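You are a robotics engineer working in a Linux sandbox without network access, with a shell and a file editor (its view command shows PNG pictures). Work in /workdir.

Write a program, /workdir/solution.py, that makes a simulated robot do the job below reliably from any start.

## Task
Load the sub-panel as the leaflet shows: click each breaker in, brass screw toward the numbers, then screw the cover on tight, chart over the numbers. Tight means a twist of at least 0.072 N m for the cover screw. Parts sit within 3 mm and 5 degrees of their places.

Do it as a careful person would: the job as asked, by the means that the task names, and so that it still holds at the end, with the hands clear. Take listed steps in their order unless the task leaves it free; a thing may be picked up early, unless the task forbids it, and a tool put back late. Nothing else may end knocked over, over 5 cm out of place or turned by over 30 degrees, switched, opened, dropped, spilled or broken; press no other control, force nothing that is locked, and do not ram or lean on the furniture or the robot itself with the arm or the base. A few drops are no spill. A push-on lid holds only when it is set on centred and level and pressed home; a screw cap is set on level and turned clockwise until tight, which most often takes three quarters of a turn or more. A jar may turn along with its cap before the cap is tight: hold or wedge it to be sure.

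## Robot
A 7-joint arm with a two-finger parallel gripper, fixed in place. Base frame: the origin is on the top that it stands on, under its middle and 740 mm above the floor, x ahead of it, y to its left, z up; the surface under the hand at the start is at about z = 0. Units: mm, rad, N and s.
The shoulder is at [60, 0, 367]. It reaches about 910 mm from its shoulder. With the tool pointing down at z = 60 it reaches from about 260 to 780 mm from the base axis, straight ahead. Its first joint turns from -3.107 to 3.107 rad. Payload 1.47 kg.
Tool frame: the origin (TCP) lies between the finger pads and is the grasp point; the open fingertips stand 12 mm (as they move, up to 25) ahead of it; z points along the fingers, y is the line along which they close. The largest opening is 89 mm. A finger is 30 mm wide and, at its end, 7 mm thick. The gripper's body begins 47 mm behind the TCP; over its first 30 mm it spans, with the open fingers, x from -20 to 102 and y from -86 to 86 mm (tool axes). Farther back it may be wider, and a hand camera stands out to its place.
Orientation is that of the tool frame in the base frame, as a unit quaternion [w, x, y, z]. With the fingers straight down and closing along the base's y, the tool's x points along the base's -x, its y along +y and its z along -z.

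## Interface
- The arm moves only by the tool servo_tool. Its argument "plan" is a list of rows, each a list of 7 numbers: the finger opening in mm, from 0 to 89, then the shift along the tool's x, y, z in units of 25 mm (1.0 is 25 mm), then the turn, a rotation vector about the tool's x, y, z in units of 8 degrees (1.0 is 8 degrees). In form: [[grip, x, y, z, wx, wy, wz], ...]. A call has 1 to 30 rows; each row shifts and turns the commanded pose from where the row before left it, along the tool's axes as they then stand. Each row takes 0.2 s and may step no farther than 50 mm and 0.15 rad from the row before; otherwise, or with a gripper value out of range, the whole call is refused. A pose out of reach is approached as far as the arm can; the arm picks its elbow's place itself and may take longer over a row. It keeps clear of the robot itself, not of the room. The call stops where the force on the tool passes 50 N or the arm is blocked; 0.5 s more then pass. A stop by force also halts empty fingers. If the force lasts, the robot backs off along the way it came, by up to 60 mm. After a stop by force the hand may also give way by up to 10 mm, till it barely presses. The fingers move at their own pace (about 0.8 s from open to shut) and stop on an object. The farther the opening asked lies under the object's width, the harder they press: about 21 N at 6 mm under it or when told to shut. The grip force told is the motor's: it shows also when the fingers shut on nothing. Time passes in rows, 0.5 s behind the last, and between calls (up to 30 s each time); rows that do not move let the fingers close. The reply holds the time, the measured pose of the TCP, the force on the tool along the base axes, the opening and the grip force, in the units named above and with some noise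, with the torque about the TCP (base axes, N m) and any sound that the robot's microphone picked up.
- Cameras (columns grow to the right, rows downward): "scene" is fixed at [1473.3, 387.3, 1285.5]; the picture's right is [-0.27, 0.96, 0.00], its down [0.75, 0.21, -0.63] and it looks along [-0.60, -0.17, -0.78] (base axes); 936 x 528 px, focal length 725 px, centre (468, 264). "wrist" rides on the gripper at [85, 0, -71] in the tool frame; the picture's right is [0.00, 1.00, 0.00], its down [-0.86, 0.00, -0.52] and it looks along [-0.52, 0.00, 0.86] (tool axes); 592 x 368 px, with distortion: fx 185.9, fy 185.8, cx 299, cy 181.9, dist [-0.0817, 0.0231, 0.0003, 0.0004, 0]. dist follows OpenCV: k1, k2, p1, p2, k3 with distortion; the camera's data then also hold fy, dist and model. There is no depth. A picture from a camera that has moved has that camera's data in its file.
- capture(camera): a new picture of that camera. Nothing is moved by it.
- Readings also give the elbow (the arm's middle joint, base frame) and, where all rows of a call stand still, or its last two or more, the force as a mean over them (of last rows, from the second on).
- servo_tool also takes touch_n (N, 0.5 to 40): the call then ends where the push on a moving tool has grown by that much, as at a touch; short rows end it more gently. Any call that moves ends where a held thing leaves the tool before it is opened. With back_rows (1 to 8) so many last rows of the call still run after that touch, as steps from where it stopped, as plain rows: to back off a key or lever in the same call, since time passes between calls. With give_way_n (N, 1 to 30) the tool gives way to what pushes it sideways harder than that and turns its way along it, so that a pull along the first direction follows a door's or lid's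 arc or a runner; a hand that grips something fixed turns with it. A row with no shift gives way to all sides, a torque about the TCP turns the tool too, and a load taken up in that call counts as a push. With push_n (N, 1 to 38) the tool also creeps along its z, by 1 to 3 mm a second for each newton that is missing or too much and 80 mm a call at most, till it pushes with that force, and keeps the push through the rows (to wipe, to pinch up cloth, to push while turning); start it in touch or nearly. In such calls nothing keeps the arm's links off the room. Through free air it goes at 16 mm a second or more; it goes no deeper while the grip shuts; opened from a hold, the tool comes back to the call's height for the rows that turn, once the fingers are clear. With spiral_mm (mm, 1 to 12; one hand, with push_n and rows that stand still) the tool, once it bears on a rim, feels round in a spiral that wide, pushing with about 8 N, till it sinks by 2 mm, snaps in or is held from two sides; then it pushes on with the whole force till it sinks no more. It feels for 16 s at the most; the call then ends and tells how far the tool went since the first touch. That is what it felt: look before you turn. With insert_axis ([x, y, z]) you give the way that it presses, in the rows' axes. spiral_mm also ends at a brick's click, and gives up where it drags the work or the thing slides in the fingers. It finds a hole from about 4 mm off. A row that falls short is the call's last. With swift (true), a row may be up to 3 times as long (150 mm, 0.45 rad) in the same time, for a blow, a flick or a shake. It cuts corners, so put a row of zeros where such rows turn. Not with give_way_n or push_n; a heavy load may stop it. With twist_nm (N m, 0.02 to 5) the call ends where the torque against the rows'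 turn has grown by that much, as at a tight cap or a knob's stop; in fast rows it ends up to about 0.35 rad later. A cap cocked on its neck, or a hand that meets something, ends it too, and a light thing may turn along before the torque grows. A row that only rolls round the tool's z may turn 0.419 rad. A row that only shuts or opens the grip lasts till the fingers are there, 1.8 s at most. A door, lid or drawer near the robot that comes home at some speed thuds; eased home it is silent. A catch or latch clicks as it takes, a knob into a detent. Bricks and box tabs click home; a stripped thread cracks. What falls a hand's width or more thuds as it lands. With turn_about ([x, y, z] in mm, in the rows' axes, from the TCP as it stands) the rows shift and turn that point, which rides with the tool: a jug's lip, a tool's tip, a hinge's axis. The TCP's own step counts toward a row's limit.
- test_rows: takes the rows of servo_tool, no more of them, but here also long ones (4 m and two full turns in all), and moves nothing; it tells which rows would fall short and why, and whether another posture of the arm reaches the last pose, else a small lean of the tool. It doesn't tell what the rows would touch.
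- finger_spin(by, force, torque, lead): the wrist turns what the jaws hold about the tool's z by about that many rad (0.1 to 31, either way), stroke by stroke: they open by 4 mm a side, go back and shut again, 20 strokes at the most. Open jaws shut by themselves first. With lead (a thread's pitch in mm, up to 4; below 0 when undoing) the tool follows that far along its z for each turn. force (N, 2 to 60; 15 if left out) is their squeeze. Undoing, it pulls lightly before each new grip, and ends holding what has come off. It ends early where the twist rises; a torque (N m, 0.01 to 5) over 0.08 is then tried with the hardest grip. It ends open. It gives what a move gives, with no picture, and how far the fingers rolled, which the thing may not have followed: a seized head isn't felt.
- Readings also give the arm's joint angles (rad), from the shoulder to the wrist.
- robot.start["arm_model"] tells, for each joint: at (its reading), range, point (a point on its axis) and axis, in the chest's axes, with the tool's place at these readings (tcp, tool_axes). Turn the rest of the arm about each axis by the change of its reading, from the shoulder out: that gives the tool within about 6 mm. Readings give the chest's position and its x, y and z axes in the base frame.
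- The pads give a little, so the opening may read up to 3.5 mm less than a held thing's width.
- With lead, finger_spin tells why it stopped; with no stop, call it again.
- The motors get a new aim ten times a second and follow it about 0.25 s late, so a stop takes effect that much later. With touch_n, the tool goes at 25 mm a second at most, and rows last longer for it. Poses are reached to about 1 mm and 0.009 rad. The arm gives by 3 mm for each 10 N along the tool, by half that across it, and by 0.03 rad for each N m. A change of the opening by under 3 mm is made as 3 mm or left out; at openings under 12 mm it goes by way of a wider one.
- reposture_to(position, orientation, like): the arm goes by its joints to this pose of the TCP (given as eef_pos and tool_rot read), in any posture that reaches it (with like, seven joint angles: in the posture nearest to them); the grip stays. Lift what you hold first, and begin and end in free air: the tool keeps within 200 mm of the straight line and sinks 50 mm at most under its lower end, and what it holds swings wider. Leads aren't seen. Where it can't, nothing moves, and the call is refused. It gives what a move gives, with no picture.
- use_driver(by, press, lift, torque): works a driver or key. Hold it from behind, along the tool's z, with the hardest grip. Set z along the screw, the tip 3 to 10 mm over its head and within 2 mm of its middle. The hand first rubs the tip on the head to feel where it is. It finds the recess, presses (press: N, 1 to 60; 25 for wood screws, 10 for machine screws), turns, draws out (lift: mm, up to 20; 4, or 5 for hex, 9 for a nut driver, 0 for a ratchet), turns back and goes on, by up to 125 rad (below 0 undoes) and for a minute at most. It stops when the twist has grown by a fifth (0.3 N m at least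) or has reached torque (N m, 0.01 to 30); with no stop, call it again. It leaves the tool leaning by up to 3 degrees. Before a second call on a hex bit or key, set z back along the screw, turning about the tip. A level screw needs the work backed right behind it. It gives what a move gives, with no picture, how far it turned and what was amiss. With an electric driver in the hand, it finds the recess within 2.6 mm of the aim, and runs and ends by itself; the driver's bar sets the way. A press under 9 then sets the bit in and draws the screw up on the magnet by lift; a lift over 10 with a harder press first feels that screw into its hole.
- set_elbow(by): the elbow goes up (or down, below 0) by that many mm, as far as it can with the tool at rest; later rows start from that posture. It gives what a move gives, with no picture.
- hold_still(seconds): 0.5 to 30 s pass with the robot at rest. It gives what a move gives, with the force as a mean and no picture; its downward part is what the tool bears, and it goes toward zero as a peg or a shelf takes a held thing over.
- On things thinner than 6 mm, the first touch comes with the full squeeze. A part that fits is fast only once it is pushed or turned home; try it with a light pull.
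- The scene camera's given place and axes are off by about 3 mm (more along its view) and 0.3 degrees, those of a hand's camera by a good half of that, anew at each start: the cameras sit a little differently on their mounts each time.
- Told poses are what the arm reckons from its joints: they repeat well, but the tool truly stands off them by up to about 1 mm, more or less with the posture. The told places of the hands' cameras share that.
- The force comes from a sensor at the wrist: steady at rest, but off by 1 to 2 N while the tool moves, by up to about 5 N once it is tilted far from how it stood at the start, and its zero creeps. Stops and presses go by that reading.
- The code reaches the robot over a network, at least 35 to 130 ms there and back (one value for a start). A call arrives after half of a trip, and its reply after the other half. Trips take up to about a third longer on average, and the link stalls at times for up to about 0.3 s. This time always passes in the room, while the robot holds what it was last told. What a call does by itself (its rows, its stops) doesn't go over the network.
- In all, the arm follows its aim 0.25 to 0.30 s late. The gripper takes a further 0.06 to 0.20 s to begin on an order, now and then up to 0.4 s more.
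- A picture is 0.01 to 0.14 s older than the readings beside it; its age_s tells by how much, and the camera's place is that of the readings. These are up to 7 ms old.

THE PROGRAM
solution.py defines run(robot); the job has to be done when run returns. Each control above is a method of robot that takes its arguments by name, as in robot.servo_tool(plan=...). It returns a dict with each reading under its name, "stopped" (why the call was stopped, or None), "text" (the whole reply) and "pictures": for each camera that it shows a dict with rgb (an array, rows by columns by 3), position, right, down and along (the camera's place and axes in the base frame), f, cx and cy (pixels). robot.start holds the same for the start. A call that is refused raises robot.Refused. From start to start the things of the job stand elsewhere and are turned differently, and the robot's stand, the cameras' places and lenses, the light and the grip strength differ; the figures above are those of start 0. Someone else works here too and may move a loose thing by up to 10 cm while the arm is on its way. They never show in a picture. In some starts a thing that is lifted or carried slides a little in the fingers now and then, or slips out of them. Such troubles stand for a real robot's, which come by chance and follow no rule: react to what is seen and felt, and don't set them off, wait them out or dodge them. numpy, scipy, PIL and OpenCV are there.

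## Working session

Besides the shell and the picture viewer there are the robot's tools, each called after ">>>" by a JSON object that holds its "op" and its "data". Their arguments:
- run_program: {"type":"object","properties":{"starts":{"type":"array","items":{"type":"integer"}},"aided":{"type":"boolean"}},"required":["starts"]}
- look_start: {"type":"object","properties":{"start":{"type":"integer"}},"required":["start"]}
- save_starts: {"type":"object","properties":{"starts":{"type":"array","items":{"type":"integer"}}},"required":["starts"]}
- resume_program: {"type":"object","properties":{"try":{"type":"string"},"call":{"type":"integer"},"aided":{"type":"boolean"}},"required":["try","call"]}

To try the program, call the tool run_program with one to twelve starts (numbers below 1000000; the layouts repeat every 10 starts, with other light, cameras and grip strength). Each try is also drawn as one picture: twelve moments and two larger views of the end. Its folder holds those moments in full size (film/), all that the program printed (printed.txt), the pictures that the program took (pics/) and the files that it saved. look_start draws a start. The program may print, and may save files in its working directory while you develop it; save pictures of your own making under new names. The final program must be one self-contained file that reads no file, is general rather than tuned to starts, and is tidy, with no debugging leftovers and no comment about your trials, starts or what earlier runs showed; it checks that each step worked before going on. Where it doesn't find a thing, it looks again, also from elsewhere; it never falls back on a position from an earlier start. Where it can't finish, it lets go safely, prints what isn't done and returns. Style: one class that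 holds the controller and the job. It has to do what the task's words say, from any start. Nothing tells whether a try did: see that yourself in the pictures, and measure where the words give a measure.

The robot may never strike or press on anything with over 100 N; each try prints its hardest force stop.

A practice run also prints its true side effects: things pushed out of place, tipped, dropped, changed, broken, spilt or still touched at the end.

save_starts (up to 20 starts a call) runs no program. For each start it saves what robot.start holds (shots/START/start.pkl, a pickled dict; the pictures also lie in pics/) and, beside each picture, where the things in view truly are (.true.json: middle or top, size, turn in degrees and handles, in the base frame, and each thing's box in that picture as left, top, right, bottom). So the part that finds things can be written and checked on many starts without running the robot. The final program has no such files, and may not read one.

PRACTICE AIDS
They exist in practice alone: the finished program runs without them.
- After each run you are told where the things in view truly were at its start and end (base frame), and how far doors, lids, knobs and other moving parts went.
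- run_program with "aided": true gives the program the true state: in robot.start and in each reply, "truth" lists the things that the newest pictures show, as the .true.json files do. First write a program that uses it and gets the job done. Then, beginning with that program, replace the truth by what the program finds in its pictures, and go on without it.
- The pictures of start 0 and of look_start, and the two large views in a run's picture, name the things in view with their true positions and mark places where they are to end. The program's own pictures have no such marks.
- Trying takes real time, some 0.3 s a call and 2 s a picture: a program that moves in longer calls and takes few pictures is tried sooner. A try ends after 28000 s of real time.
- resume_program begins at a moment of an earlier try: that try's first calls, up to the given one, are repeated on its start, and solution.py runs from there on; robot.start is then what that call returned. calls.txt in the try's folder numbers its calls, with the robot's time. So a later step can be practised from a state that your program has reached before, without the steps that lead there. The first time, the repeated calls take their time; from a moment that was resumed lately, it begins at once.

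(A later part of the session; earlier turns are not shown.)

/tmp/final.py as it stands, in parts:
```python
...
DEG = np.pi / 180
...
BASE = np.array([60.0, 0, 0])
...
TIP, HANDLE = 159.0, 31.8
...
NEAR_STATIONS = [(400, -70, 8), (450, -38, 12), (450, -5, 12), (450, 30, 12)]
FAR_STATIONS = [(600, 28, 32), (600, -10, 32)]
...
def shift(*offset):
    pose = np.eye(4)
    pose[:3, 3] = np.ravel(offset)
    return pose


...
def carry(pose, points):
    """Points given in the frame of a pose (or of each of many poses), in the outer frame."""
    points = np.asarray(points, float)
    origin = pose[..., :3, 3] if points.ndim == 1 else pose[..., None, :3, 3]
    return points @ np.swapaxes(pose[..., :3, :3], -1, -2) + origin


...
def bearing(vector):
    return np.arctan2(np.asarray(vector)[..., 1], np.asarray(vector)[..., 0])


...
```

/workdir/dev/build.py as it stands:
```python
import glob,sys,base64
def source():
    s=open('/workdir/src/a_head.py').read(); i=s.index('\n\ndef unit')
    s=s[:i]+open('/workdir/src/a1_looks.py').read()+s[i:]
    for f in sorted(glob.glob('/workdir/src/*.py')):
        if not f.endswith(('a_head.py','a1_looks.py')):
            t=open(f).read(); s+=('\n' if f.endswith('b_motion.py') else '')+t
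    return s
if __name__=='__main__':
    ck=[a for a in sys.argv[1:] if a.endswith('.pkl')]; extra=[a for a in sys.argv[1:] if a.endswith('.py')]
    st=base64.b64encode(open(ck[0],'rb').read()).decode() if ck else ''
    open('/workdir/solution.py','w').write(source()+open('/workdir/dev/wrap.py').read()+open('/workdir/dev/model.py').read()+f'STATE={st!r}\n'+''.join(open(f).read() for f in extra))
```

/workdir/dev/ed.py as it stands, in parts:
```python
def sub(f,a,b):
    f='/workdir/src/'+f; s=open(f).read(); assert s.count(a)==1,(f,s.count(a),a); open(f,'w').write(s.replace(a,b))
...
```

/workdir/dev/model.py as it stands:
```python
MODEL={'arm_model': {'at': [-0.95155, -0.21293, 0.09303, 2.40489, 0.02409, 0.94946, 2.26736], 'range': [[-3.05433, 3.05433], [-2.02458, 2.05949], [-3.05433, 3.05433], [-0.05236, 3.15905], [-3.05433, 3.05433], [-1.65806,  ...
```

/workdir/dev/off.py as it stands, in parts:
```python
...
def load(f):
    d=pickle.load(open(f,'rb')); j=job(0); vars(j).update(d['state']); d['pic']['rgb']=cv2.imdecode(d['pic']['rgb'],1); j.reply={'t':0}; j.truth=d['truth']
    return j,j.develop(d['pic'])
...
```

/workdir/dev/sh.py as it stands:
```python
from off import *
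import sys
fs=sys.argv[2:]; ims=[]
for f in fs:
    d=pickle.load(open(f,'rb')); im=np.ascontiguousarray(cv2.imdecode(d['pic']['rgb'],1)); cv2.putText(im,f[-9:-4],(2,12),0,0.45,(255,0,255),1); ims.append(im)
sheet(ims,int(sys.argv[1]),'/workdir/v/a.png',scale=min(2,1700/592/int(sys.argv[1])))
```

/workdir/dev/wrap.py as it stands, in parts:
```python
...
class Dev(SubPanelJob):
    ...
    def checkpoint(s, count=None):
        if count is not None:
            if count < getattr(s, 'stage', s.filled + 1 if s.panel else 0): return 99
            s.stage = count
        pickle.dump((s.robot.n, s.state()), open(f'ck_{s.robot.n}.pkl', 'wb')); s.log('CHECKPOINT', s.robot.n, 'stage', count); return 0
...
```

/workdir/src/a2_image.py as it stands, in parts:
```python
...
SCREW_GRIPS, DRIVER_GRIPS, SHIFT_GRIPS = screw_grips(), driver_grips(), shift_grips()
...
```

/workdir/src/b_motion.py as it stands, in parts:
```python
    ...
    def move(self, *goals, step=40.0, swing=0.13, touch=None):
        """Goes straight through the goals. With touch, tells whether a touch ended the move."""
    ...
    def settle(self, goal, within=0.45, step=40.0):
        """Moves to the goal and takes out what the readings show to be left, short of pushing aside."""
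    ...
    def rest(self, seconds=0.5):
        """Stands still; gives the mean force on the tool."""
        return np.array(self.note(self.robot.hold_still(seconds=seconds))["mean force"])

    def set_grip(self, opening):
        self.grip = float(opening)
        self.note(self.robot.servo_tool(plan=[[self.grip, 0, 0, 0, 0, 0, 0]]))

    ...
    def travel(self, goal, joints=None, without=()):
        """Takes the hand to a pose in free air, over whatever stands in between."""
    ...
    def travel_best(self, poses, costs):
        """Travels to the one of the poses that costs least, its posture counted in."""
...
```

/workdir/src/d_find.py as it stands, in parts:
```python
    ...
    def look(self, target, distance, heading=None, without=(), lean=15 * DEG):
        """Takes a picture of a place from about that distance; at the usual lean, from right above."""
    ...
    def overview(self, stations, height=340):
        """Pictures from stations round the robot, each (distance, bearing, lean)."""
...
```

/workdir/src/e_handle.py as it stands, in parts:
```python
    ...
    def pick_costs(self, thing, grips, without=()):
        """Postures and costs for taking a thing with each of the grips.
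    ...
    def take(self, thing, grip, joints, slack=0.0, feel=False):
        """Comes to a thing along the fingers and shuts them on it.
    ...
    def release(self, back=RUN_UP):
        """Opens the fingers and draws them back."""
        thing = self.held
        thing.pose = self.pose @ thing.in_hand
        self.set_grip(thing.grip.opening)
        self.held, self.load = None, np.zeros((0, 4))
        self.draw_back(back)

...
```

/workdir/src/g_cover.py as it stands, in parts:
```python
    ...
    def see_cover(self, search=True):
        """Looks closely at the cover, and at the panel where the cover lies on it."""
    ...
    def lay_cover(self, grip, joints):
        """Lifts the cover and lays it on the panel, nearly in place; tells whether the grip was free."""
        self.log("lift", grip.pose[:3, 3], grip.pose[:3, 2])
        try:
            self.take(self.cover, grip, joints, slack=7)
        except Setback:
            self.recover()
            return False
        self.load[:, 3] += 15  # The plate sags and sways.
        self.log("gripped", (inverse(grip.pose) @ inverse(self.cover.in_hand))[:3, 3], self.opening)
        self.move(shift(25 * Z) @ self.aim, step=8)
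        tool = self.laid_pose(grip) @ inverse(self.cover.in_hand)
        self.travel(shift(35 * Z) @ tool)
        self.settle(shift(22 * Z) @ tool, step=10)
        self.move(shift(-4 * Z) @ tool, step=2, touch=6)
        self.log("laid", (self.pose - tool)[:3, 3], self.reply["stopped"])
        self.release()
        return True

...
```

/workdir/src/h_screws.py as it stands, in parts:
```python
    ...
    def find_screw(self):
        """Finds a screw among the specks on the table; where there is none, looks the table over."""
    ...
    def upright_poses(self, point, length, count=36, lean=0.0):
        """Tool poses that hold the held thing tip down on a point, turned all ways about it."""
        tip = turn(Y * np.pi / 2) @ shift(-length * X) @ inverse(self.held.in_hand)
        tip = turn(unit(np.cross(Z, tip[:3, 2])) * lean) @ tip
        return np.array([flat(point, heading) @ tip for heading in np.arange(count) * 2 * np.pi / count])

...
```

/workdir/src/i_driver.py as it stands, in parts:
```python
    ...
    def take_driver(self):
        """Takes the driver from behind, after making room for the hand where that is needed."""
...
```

```bash
cd /workdir/dev; cat ed.py off.py; cat > e1.py <<'EOF'
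from ed import *
sub('g_cover.py', """        self.load[:, 3] += 15  # The plate sags and sways.
""", """        # The plate sways, and droops if it slides in the fingers: the farther from them, the more.
        droop = 4 + 0.085 * np.linalg.norm(self.load[:, :3], axis=1)
        self.load += np.outer(droop, [*-self.cover.in_hand[:3, 2], 1])
""")
sub('g_cover.py', """        self.travel(shift(35 * Z) @ tool)
        self.settle(shift(22 * Z) @ tool, step=10)
""", """        self.travel(shift(50 * Z) @ tool)
        self.settle(shift(50 * Z) @ tool)
""")
EOF
grep CHECKPOINT ../runs/050_start108/log.txt | tail -11; sed -n 1,68p ../src/a2_image.py; ls /workdir/dev
```

```text
def sub(f,a,b):
    f='/workdir/src/'+f; s=open(f).read(); assert s.count(a)==1,(f,s.count(a),a); open(f,'w').write(s.replace(a,b))
def between(f,a,b,new):
    f='/workdir/src/'+f; s=open(f).read(); i=s.index(a); k=s.index(b,i+len(a)) if b else len(s); open(f,'w').write(s[:i]+new+s[k:])
import sys,pickle,glob,time,os
sys.path.insert(0,'/workdir/dev')
from build import source
open('/tmp/sol.py','w').write(source()); sys.path.insert(0,'/tmp')
from sol import *
from sheet import sheet
np.set_printoptions(precision=2,suppress=True,linewidth=200)
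def job(s):
    st=pickle.load(open(f'/workdir/shots/{s%20}/start.pkl','rb'))
    return SubPanelJob(SimpleNamespace(start=st))
def view(j,f):
    d=pickle.load(open(f,'rb')); j.pose=d['pose']; j.opening=d['opening']; j.joints=d['q']; return j.develop(d['pic'])
def views(j,s,pat): return [view(j,f) for f in sorted(glob.glob(f'/workdir/runs/018_start{s}/{pat}.pkl'))]
def truth(s,n): return [t for t in pickle.load(open(f'/workdir/runs/018_start{s}/truth.pkl','rb')) if n in t['name']]
def yaw(p): return bearing(p[:3,0])/DEG
def wrap(a): return (a+180)%360-180
def show(v,sc=1):
    im=(np.clip(v.rgb*0.8,0,1)**0.8*255).astype(np.uint8)
    return cv2.resize(im,None,fx=sc,fy=sc,interpolation=cv2.INTER_CUBIC)
def draw(j,v,th,parts,sc=2,im=None):
    im=show(v,sc) if im is None else im
    l,f,n,w=j.edges(v,th.pose,parts,j.obstacles([th])+[(th.pose,th.boxes)],2.5)
    p=j.project(v,carry(th.pose,l))
    for a,b,c in zip(p,f,w):
        ok=np.linalg.norm(a-b)<1 and c>.5
        cv2.circle(im,tuple(np.int32((a+.5)*sc*8-4)),8,(0,255,0) if ok else (255,0,255),-1,shift=3)
    return im
def load(f):
    d=pickle.load(open(f,'rb')); j=job(0); vars(j).update(d['state']); d['pic']['rgb']=cv2.imdecode(d['pic']['rgb'],1); j.reply={'t':0}; j.truth=d['truth']
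    return j,j.develop(d['pic'])
def state(f):
    j=job(0); vars(j).update(pickle.load(open(f,'rb'))[1]); j.reply={'t':0}; return j
419 t698 CHECKPOINT 419 stage 10
465 t772 CHECKPOINT 465 stage 11
568 t947 CHECKPOINT 568 stage 12
674 t1100 CHECKPOINT 674 stage 13
752 t1205 CHECKPOINT 752 stage 14
867 t1348 CHECKPOINT 867 stage 15
938 t1625 CHECKPOINT 938 stage 16
1007 t1859 CHECKPOINT 1007 stage 17
1050 t1931 CHECKPOINT 1050 stage 18
1074 t1973 CHECKPOINT 1074 stage 19
1085 t1992 CHECKPOINT 1085 stage 20


def ramp(values, low, high):
    return np.clip((values - low) / (high - low), 0, 1)


def sample(image, pixels):
    """The image's values at (column, row) places; nought outside it."""
    grid = np.float32(pixels).reshape(-1, pixels.shape[-2], 2)
    values = cv2.remap(image, grid, None, cv2.INTER_LINEAR)
    return values.reshape(pixels.shape[:-1] + image.shape[2:])


def hues(rgb):
    """For each colour that matters, how much each pixel of a balanced picture has it (0 to 1)."""
    logs = np.log(cv2.GaussianBlur(rgb, (0, 0), 0.7) + 0.035)
    first, second = logs[..., 0] - logs[..., 1], logs[..., 1] - logs[..., 2]
    warmth, level = first + second, logs.mean(axis=2)
    red, yellow = ramp(first - second, 0.25, 0.5), ramp(second - first, 0.25, 0.5)
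    blue = ramp(-warmth, 0.3, 0.6)
    orange = ramp(first - 0.35 * second, 0.17, 0.25) * (1 - red)
    plain = 1 - ramp(np.abs(warmth), 0.2, 0.38)
    wood = ramp(warmth, 0.25, 0.42) * (1 - red) * (1 - yellow) * (1 - orange)
    around = cv2.GaussianBlur(np.dstack([warmth * wood, level * wood, wood]), (0, 0), 9) + 1e-6
    duller, darker = (around[..., i] / around[..., 2] - now for i, now in enumerate((warmth, level)))
    return {"red": red, "yellow": yellow, "blue": blue, "orange": orange, "plain": plain, "wood": wood,
            "black": plain * ramp(-level, 0.6, 1.0), "grey": plain * ramp(level, -1.2, -0.8),
            "white": plain * ramp(level, -0.55, -0.1),
            "speck": ramp(np.hypot(2.4 * np.maximum(duller, 0), 1.3 * darker), 0.1, 0.7)}


def corners(boxes):
    return np.array([point for box in np.reshape(boxes, (-1, 3, 2)) for point in product(*box)])


def hidden(eye, points, pose, boxes):
    """Which of the points lie behind the boxes, as seen from the eye."""
    start = carry(inverse(pose), eye)
    rays = carry(inverse(pose), points) - start + 1e-9
    walls = np.reshape(boxes, (-1, 1, 3, 2)) + [0.3, -0.3]
    shares = (walls - start[:, None]) / rays[..., None]
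    enter, leave = shares.min(axis=3).max(axis=2), shares.max(axis=3).min(axis=2)
    return ((enter < leave) & (leave < 1) & (leave > 0)).any(axis=0)


def outline(parts, eye, spacing):
    """Points on the outlines of painted boxes, with the ways along and inward, and the tint."""
    rows = [np.zeros((0, 12))]
    for paint, box in parts:
        box = np.reshape(box, (3, 2)).astype(float)
        facing = np.column_stack([eye < box[:, 0], eye > box[:, 1]])
        for axis, i, j in product(range(3), range(2), range(2)):
            second, third = (axis + 1) % 3, (axis + 2) % 3
            low, high = box[axis] + [2, -2]
            if high > low and facing[second, i] != facing[third, j]:
                points = np.zeros((int((high - low) / spacing) + 2, 3))
                points[:, axis] = np.linspace(low, high, len(points))
                points[:, second], points[:, third] = box[second, i], box[third, j]
                rest = np.tile([*np.eye(3)[axis], *TINTS[paint]], (len(points), 1))
                rows.append(np.hstack([points, unit(box.mean(axis=1) - points), rest]))
    return np.hsplit(np.vstack(rows), 4)


def nudge(frame, change):
    """The motion that shifts along and turns about the axes of a frame."""
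    return frame @ shift(change[:3]) @ turn(change[3:]) @ inverse(frame)


a_head_old.py
ba.py
ba2.py
ba3.py
base.py
build.py
cam.py
col.py
collect.py
crop.py
e1.py
e2.py
e3.py
e4.py
e5.py
e6.py
ed.py
final.py
final_v1.py
lg.sh
model.py
mont.py
o1.py
off.py
pics.py
plan.py
plan2.py
py
rep.sh
sh.py
sheet.py
swings.py
t1.py
t10.py
t11.py
t12.py
t13.py
t14.py
t15.py
t16.py
t17.py
t18.py
t19.py
t2.py
t20.py
t21.py
t22.py
t23.py
t24.py
t25.py
t26.py
t3.py
t4.py
t5.py
t6.py
t7.py
t8.py
t9.py
tipcrop.py
wrap.py
x1.py
x2.py
x3.py
```

```bash
cd /workdir/dev; python3 e1.py; cat > x4.py <<'EOF'

def experiment(j):
    j.see_cover()
    for spot in ((60, 60, 0), (-50, -60, 0)):
        screw = j.find_screw()
        joints, costs = j.pick_costs(screw, SCREW_GRIPS[:1])
        j.take(screw, SCREW_GRIPS[0], joints[0], feel=True)
        poses = j.upright_poses(carry(j.cover.pose, spot), 16)
        j.travel_best(shift(25 * Z) @ poses, np.zeros(len(poses)))
        j.release(0)
        j.move(shift(40 * Z) @ j.aim)
    j.set_grip(89)
    j.checkpoint()
    for x in (-80, 80):
        for side in (80, -80):
            place = carry(j.cover.pose, [x, 0, 0])
            j.look(place, 190, bearing(place - BASE) + side * DEG)
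    j.checkpoint()
    j.take_driver()
    poses = j.upright_poses(carry(j.cover.pose, (20, 60, 0)), TIP, lean=0.05)
    j.travel_best(shift(40 * Z) @ poses, np.zeros(len(poses)))
    j.release(0)
    j.rest(2)
    j.checkpoint()
    j.overview(NEAR_STATIONS + FAR_STATIONS)
    j.checkpoint()
EOF
python3 build.py ../runs/050_start108/ck_674.pkl x4.py
```

```text
(no output)
```

>>> {"op": "resume_program", "data": {"try": "050_start108", "call": 674, "aided": true}}

```text
start 108: the program ran to its end; ended at 1094 s after 6 calls; force stops 0; side effects: none; picture: runs/051_start108/film.png
truly, at the start (base frame, mm): grey sub-panel middle [614.0, 119.0, 33.0], turned -44.0 degrees; sub-panel cover middle [817.0, 369.0, 28.0], turned -69.0 degrees; twenty amp breaker middle [360.0, -431.0, 12.0], turned 105.0 degrees; ground fault breaker middle [576.0, -258.0, 12.0], turned -72.0 degrees; ground fault breaker middle [343.0, -240.0, 12.0], turned -86.0 degrees; fifteen amp breaker middle [292.0, -51.0, 37.0], turned 24.0 degrees; twenty amp breaker middle [447.0, -358.0, 12.0], turned 43.0 degrees; fifteen amp breaker middle [511.0, -253.0, 12.0], turned 107.0 degrees; ground fault breaker middle [248.0, -330.0, 12.0], turned -123.0 degrees; fifteen amp breaker middle [425.0, -138.0, 12.0], turned 16.0 degrees; twenty amp breaker middle [568.0, -82.0, 12.0], turned -42.0 degrees; fifteen amp breaker middle [474.0, 6.0, 12.0], turned 76.0 degrees; cover screw middle [345.0, 104.0, 4.0], turned -150.0 degrees; cover screw middle [532.0, -163.0, 3.0], turned 178.0 degrees; cross screwdriver middle [700.0, -100.0, 15.0], turned 41.0 degrees; leaflet middle [291.0, 239.0, 133.0], turned 49.0 degrees
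truly, at the end (base frame, mm): grey sub-panel middle [615.0, 119.0, 33.0], turned -44.0 degrees; sub-panel cover middle [697.0, 245.0, 65.0], turned -27.0 degrees; twenty amp breaker middle [605.0, 127.0, 53.0], turned -44.0 degrees; ground fault breaker middle [642.0, 92.0, 53.0], turned -44.0 degrees; ground fault breaker middle [550.0, 180.0, 53.0], turned -44.0 degrees; fifteen amp breaker middle [587.0, 145.0, 53.0], turned -44.0 degrees; twenty amp breaker middle [532.0, 198.0, 53.0], turned -44.0 degrees; fifteen amp breaker middle [660.0, 75.0, 53.0], turned -44.0 degrees; ground fault breaker middle [569.0, 162.0, 53.0], turned -44.0 degrees; fifteen amp breaker middle [697.0, 39.0, 53.0], turned -44.0 degrees; twenty amp breaker middle [679.0, 57.0, 53.0], turned -44.0 degrees; fifteen amp breaker middle [624.0, 110.0, 53.0], turned -44.0 degrees; cover screw middle [345.0, 104.0, 4.0], turned -150.0 degrees; cover screw middle [532.0, -163.0, 3.0], turned 178.0 degrees; leaflet middle [291.0, 239.0, 133.0], turned 49.0 degrees; cross screwdriver middle [700.0, -100.0, 15.0], turned 41.0 degrees
9, in experiment
    j.see_cover()
    ~~~~~~~~~~~^^
  File "solution.py", line 1537, in see_cover
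    raise Setback("the cover is not where it was")
<run_path>.Setback: the cover is not where it was

filled 10 calls 680
```

```bash
cd /workdir/dev; sed -i 's/^    j.see_cover()$/    j.attempt(j.cover_panel); j.attempt(j.press_home); j.checkpoint()/' x4.py; python3 build.py ../runs/050_start108/ck_465.pkl x4.py
```

```text
(no output)
```

>>> {"op": "resume_program", "data": {"try": "050_start108", "call": 465, "aided": true}}

```text
start 108: the program ran to its end; ended at 1329 s after 368 calls; force stops 0; side effects: none; picture: runs/052_start108/film.png
truly, at the start (base frame, mm): grey sub-panel middle [614.0, 119.0, 33.0], turned -44.0 degrees; sub-panel cover middle [817.0, 369.0, 28.0], turned -69.0 degrees; twenty amp breaker middle [360.0, -431.0, 12.0], turned 105.0 degrees; ground fault breaker middle [576.0, -258.0, 12.0], turned -72.0 degrees; ground fault breaker middle [343.0, -240.0, 12.0], turned -86.0 degrees; fifteen amp breaker middle [292.0, -51.0, 37.0], turned 24.0 degrees; twenty amp breaker middle [447.0, -358.0, 12.0], turned 43.0 degrees; fifteen amp breaker middle [511.0, -253.0, 12.0], turned 107.0 degrees; ground fault breaker middle [248.0, -330.0, 12.0], turned -123.0 degrees; fifteen amp breaker middle [425.0, -138.0, 12.0], turned 16.0 degrees; twenty amp breaker middle [568.0, -82.0, 12.0], turned -42.0 degrees; fifteen amp breaker middle [474.0, 6.0, 12.0], turned 76.0 degrees; cover screw middle [345.0, 104.0, 4.0], turned -150.0 degrees; cover screw middle [532.0, -163.0, 3.0], turned 178.0 degrees; cross screwdriver middle [700.0, -100.0, 15.0], turned 41.0 degrees; leaflet middle [291.0, 239.0, 133.0], turned 49.0 degrees
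truly, at the end (base frame, mm): grey sub-panel middle [615.0, 119.0, 33.0], turned -44.0 degrees; sub-panel cover middle [614.0, 119.0, 79.0], turned -44.0 degrees; twenty amp breaker middle [606.0, 127.0, 53.0], turned -44.0 degrees; ground fault breaker middle [642.0, 92.0, 53.0], turned -44.0 degrees; ground fault breaker middle [551.0, 180.0, 53.0], turned -44.0 degrees; fifteen amp breaker middle [587.0, 145.0, 53.0], turned -44.0 degrees; twenty amp breaker middle [532.0, 198.0, 53.0], turned -44.0 degrees; fifteen amp breaker middle [661.0, 75.0, 53.0], turned -44.0 degrees; ground fault breaker middle [569.0, 163.0, 53.0], turned -44.0 degrees; fifteen amp breaker middle [697.0, 39.0, 53.0], turned -44.0 degrees; twenty amp breaker middle [679.0, 57.0, 53.0], turned -44.0 degrees; fifteen amp breaker middle [624.0, 110.0, 53.0], turned -44.0 degrees; cover screw middle [697.0, 120.0, 77.0], turned -142.0 degrees
filled 10 calls 833
```

```bash
cd /workdir/runs/052_start108; cut -c1-170 log.txt | grep -v " press"; ls v*.pkl | tr '\n' ' '; cd /workdir/dev; ./py sh.py 3 $(ls ../runs/052_start108/v*.pkl | tail -11 | head -9)
```

```text
471 t780 cover 0.99 [-1.42 -1.38  0.3 ] [815.41 366.54  16.04] [ 2.44 -4.99]
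471 t780 nearer [-120.     30.      0.28]
477 t793 slide [149.   0.   0.] [ 0.13  0.73 -0.67] [-83.67  49.97  -6.34] 21.6
480 t800 slid None [ 2.1 -1.7  0.1] [-0.01  0.13  0.01]
489 t813 cover 0.17 [-2.83  9.32  3.29] [702.22 403.91  19.75] [ 1.06 -9.02]
489 t813 find cover 18 0.94 0.99 [711.55 406.84  17.28] [ 0.32 -0.33]
489 t813 find cover 45 0.81 0.99 [711.55 406.84  17.28] [ 0.32 -0.33]
489 t813 find cover 76 0.77 0.17 [793.42 488.58  85.44] [-5.97  5.54]
495 t828 cover 0.99 [-0.16  0.04  0.3 ] [711.5  407.    17.58] [ 0.3  -0.35]
495 t828 lift [  2.12 -65.     3.12] [-0.17  0.   -0.98]
505 t842 gripped [-0.43  0.34 -0.22] 85.6
507 t847 carry True 80.0 29 11.0 0.64 168.21
515 t863 laid [-1.69 -0.14 -0.23] stopped in row 27: the force on the tool changed by as much as was asked; the commanded pose now lies on the row's line, as far along as
523 t875 cover 0.68 [ 1.15  5.41 -3.59] [605.47 109.83  84.29] [0.11 6.77]
523 t875 errors [ -0.72 -10.5   16.58  -0.72 -11.55  16.01]
528 t883 slide [-149.   -0.   -0.] [ 0. -0. -1.] [  8.57   7.77 -16.01] 21.6
530 t886 slid None [ 0.3 -0.6 -0.1] [ 0.07  0.06 -0.07]
538 t899 cover 0.69 [-1.45 -4.3   1.14] [609.36 115.13  84.6 ] [0.23 5.26]
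538 t899 errors [ -1.73 -15.65  17.21  -0.89   6.74  15.99]
543 t907 slide [149.   0.   0.] [ 0. -0. -1.] [ 12.15  10.02 -17.21] 21.6
545 t911 slid None [ 0.4 -0.7 -0.1] [ 0.09  0.01 -0.07]
553 t923 cover 0.69 [ 2.46  1.52 -6.52] [617.08 117.52  78.13] [0.16 1.72]
553 t923 errors [ 2.59  3.97 10.53  2.6   1.36  9.72]
558 t931 slide [149.   0.   0.] [ 0. -0. -1.] [ -4.62  -1.05 -10.53] 21.6
561 t935 slid None [ 5.3  1.1 -0.2] [-0.03  0.11 -0.09]
569 t948 cover 0.98 [-0.35 -1.76 -9.89] [612.6  118.27  67.76] [ 0.29 -0.28]
569 t948 errors [-1.17 -0.58  0.51 -1.17 -0.06 -0.99]
574 t956 slide [149.   0.   0.] [ 0. -0. -1.] [ 1.24 -0.4  -0.51] 21.6
576 t957 slid None [-0.2 -0.3 -0.1] [0.04 0.13 0.15]
584 t970 cover 0.98 [-0.33 -0.87 -0.08] [612.67 117.99  67.58] [ 0.25 -0.17]
584 t970 errors [-0.71 -0.67  0.22 -0.71 -0.14 -1.06]
707 t1137 CHECKPOINT 707 stage None
733 t1167 specks [   0.93  532.   -166.      0.92  346.    106.      0.89  -20.   -246.      0.85   48.   -324.      0.84   -8.   -266.      0.84    8.   -282.      0.83 
736 t1174 screw 0.91 [ 533.5 -168.5] 120.0
739 t1181 screw 0.91 [ 534. -169.] 120.0
744 t1191 felt -0.4
746 t1194 carry True 20.0 36 10.0 0.01 132.72
759 t1213 screw 0.95 [351. 106.] -150.59
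764 t1220 screw 0.91 [351. 106.] -150.59
770 t1231 felt -0.5
772 t1234 carry True 20.0 31 0.0 0.01 122.45
779 t1244 CHECKPOINT 779 stage None
794 t1271 CHECKPOINT 794 stage None
798 t1277 driver 0.77 [-3.49 -1.13 -0.27] [ 653.96 -139.06   14.97]
806 t1289 took 33.2 [ 0.9   0.   -0.44]
807 t1291 carry True 54.0 39 0.0 0.48 260.22
812 t1305 CHECKPOINT 812 stage None
833 t1329 CHECKPOINT 833 stage None
833 t1329 END 187.92 23.59
v0468.pkl v0471.pkl v0486.pkl v0489.pkl v0492.pkl v0495.pkl v0520.pkl v0523.pkl v0535.pkl v0538.pkl v0550.pkl v0553.pkl v0566.pkl v0569.pkl v0581.pkl v0584.pkl v0713.pkl v0716.pkl v0719.pkl v0722.pkl v0725.pkl v0729.pkl v0733.pkl v0736.pkl v0739.pkl v0759.pkl v0764.pkl v0785.pkl v0788.pkl v0791.pkl v0794.pkl v0798.pkl v0818.pkl v0821.pkl v0824.pkl v0827.pkl v0830.pkl v0833.pkl 
```

View /workdir/v/a.png

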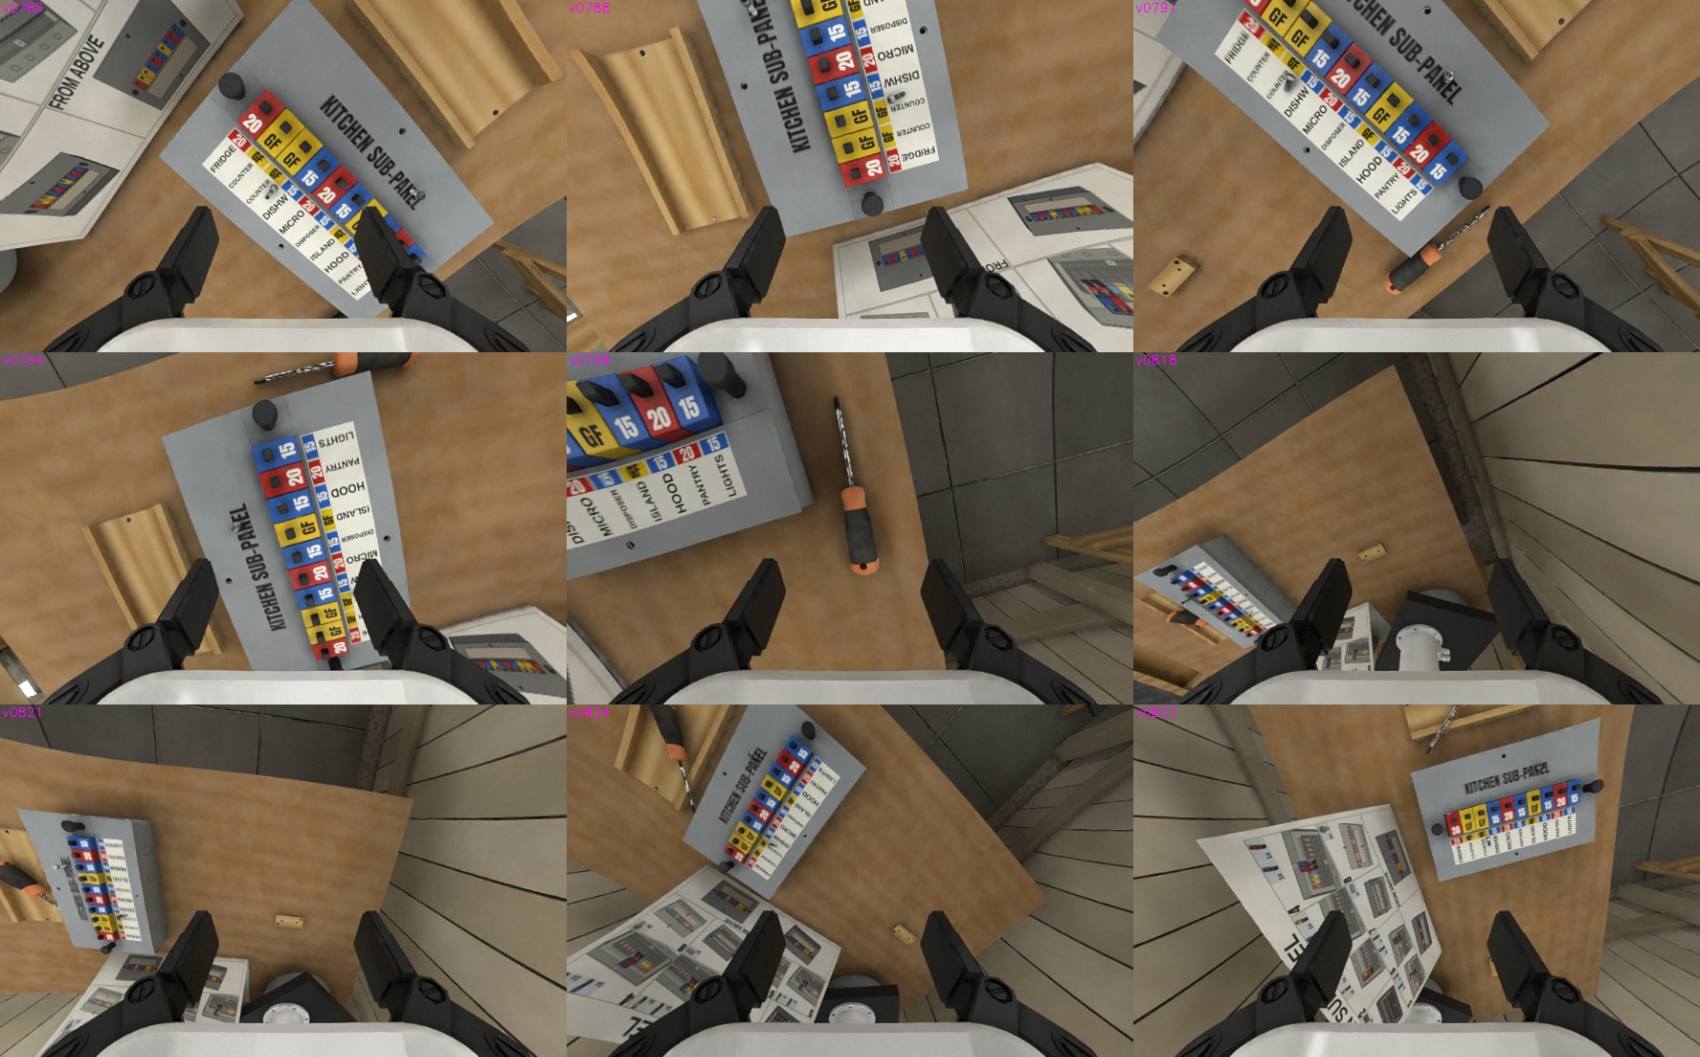

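```bash
cd /workdir/dev; python3 build.py; cat rep.sh
```

```text
#!/bin/bash
for d in /workdir/runs/$1_start*; do echo "== $d $(grep END $d/log.txt) snaps $(grep -c 'push.*snap' $d/log.txt) highcarry $(grep -c 'carry False' $d/log.txt)"; grep "SETBACK\|stray\|spiral\|push.*None\|Error\|set lying\|breakers " $d/log.txt | cut -c1-${2:-120} | head -${3:-14}; done
```

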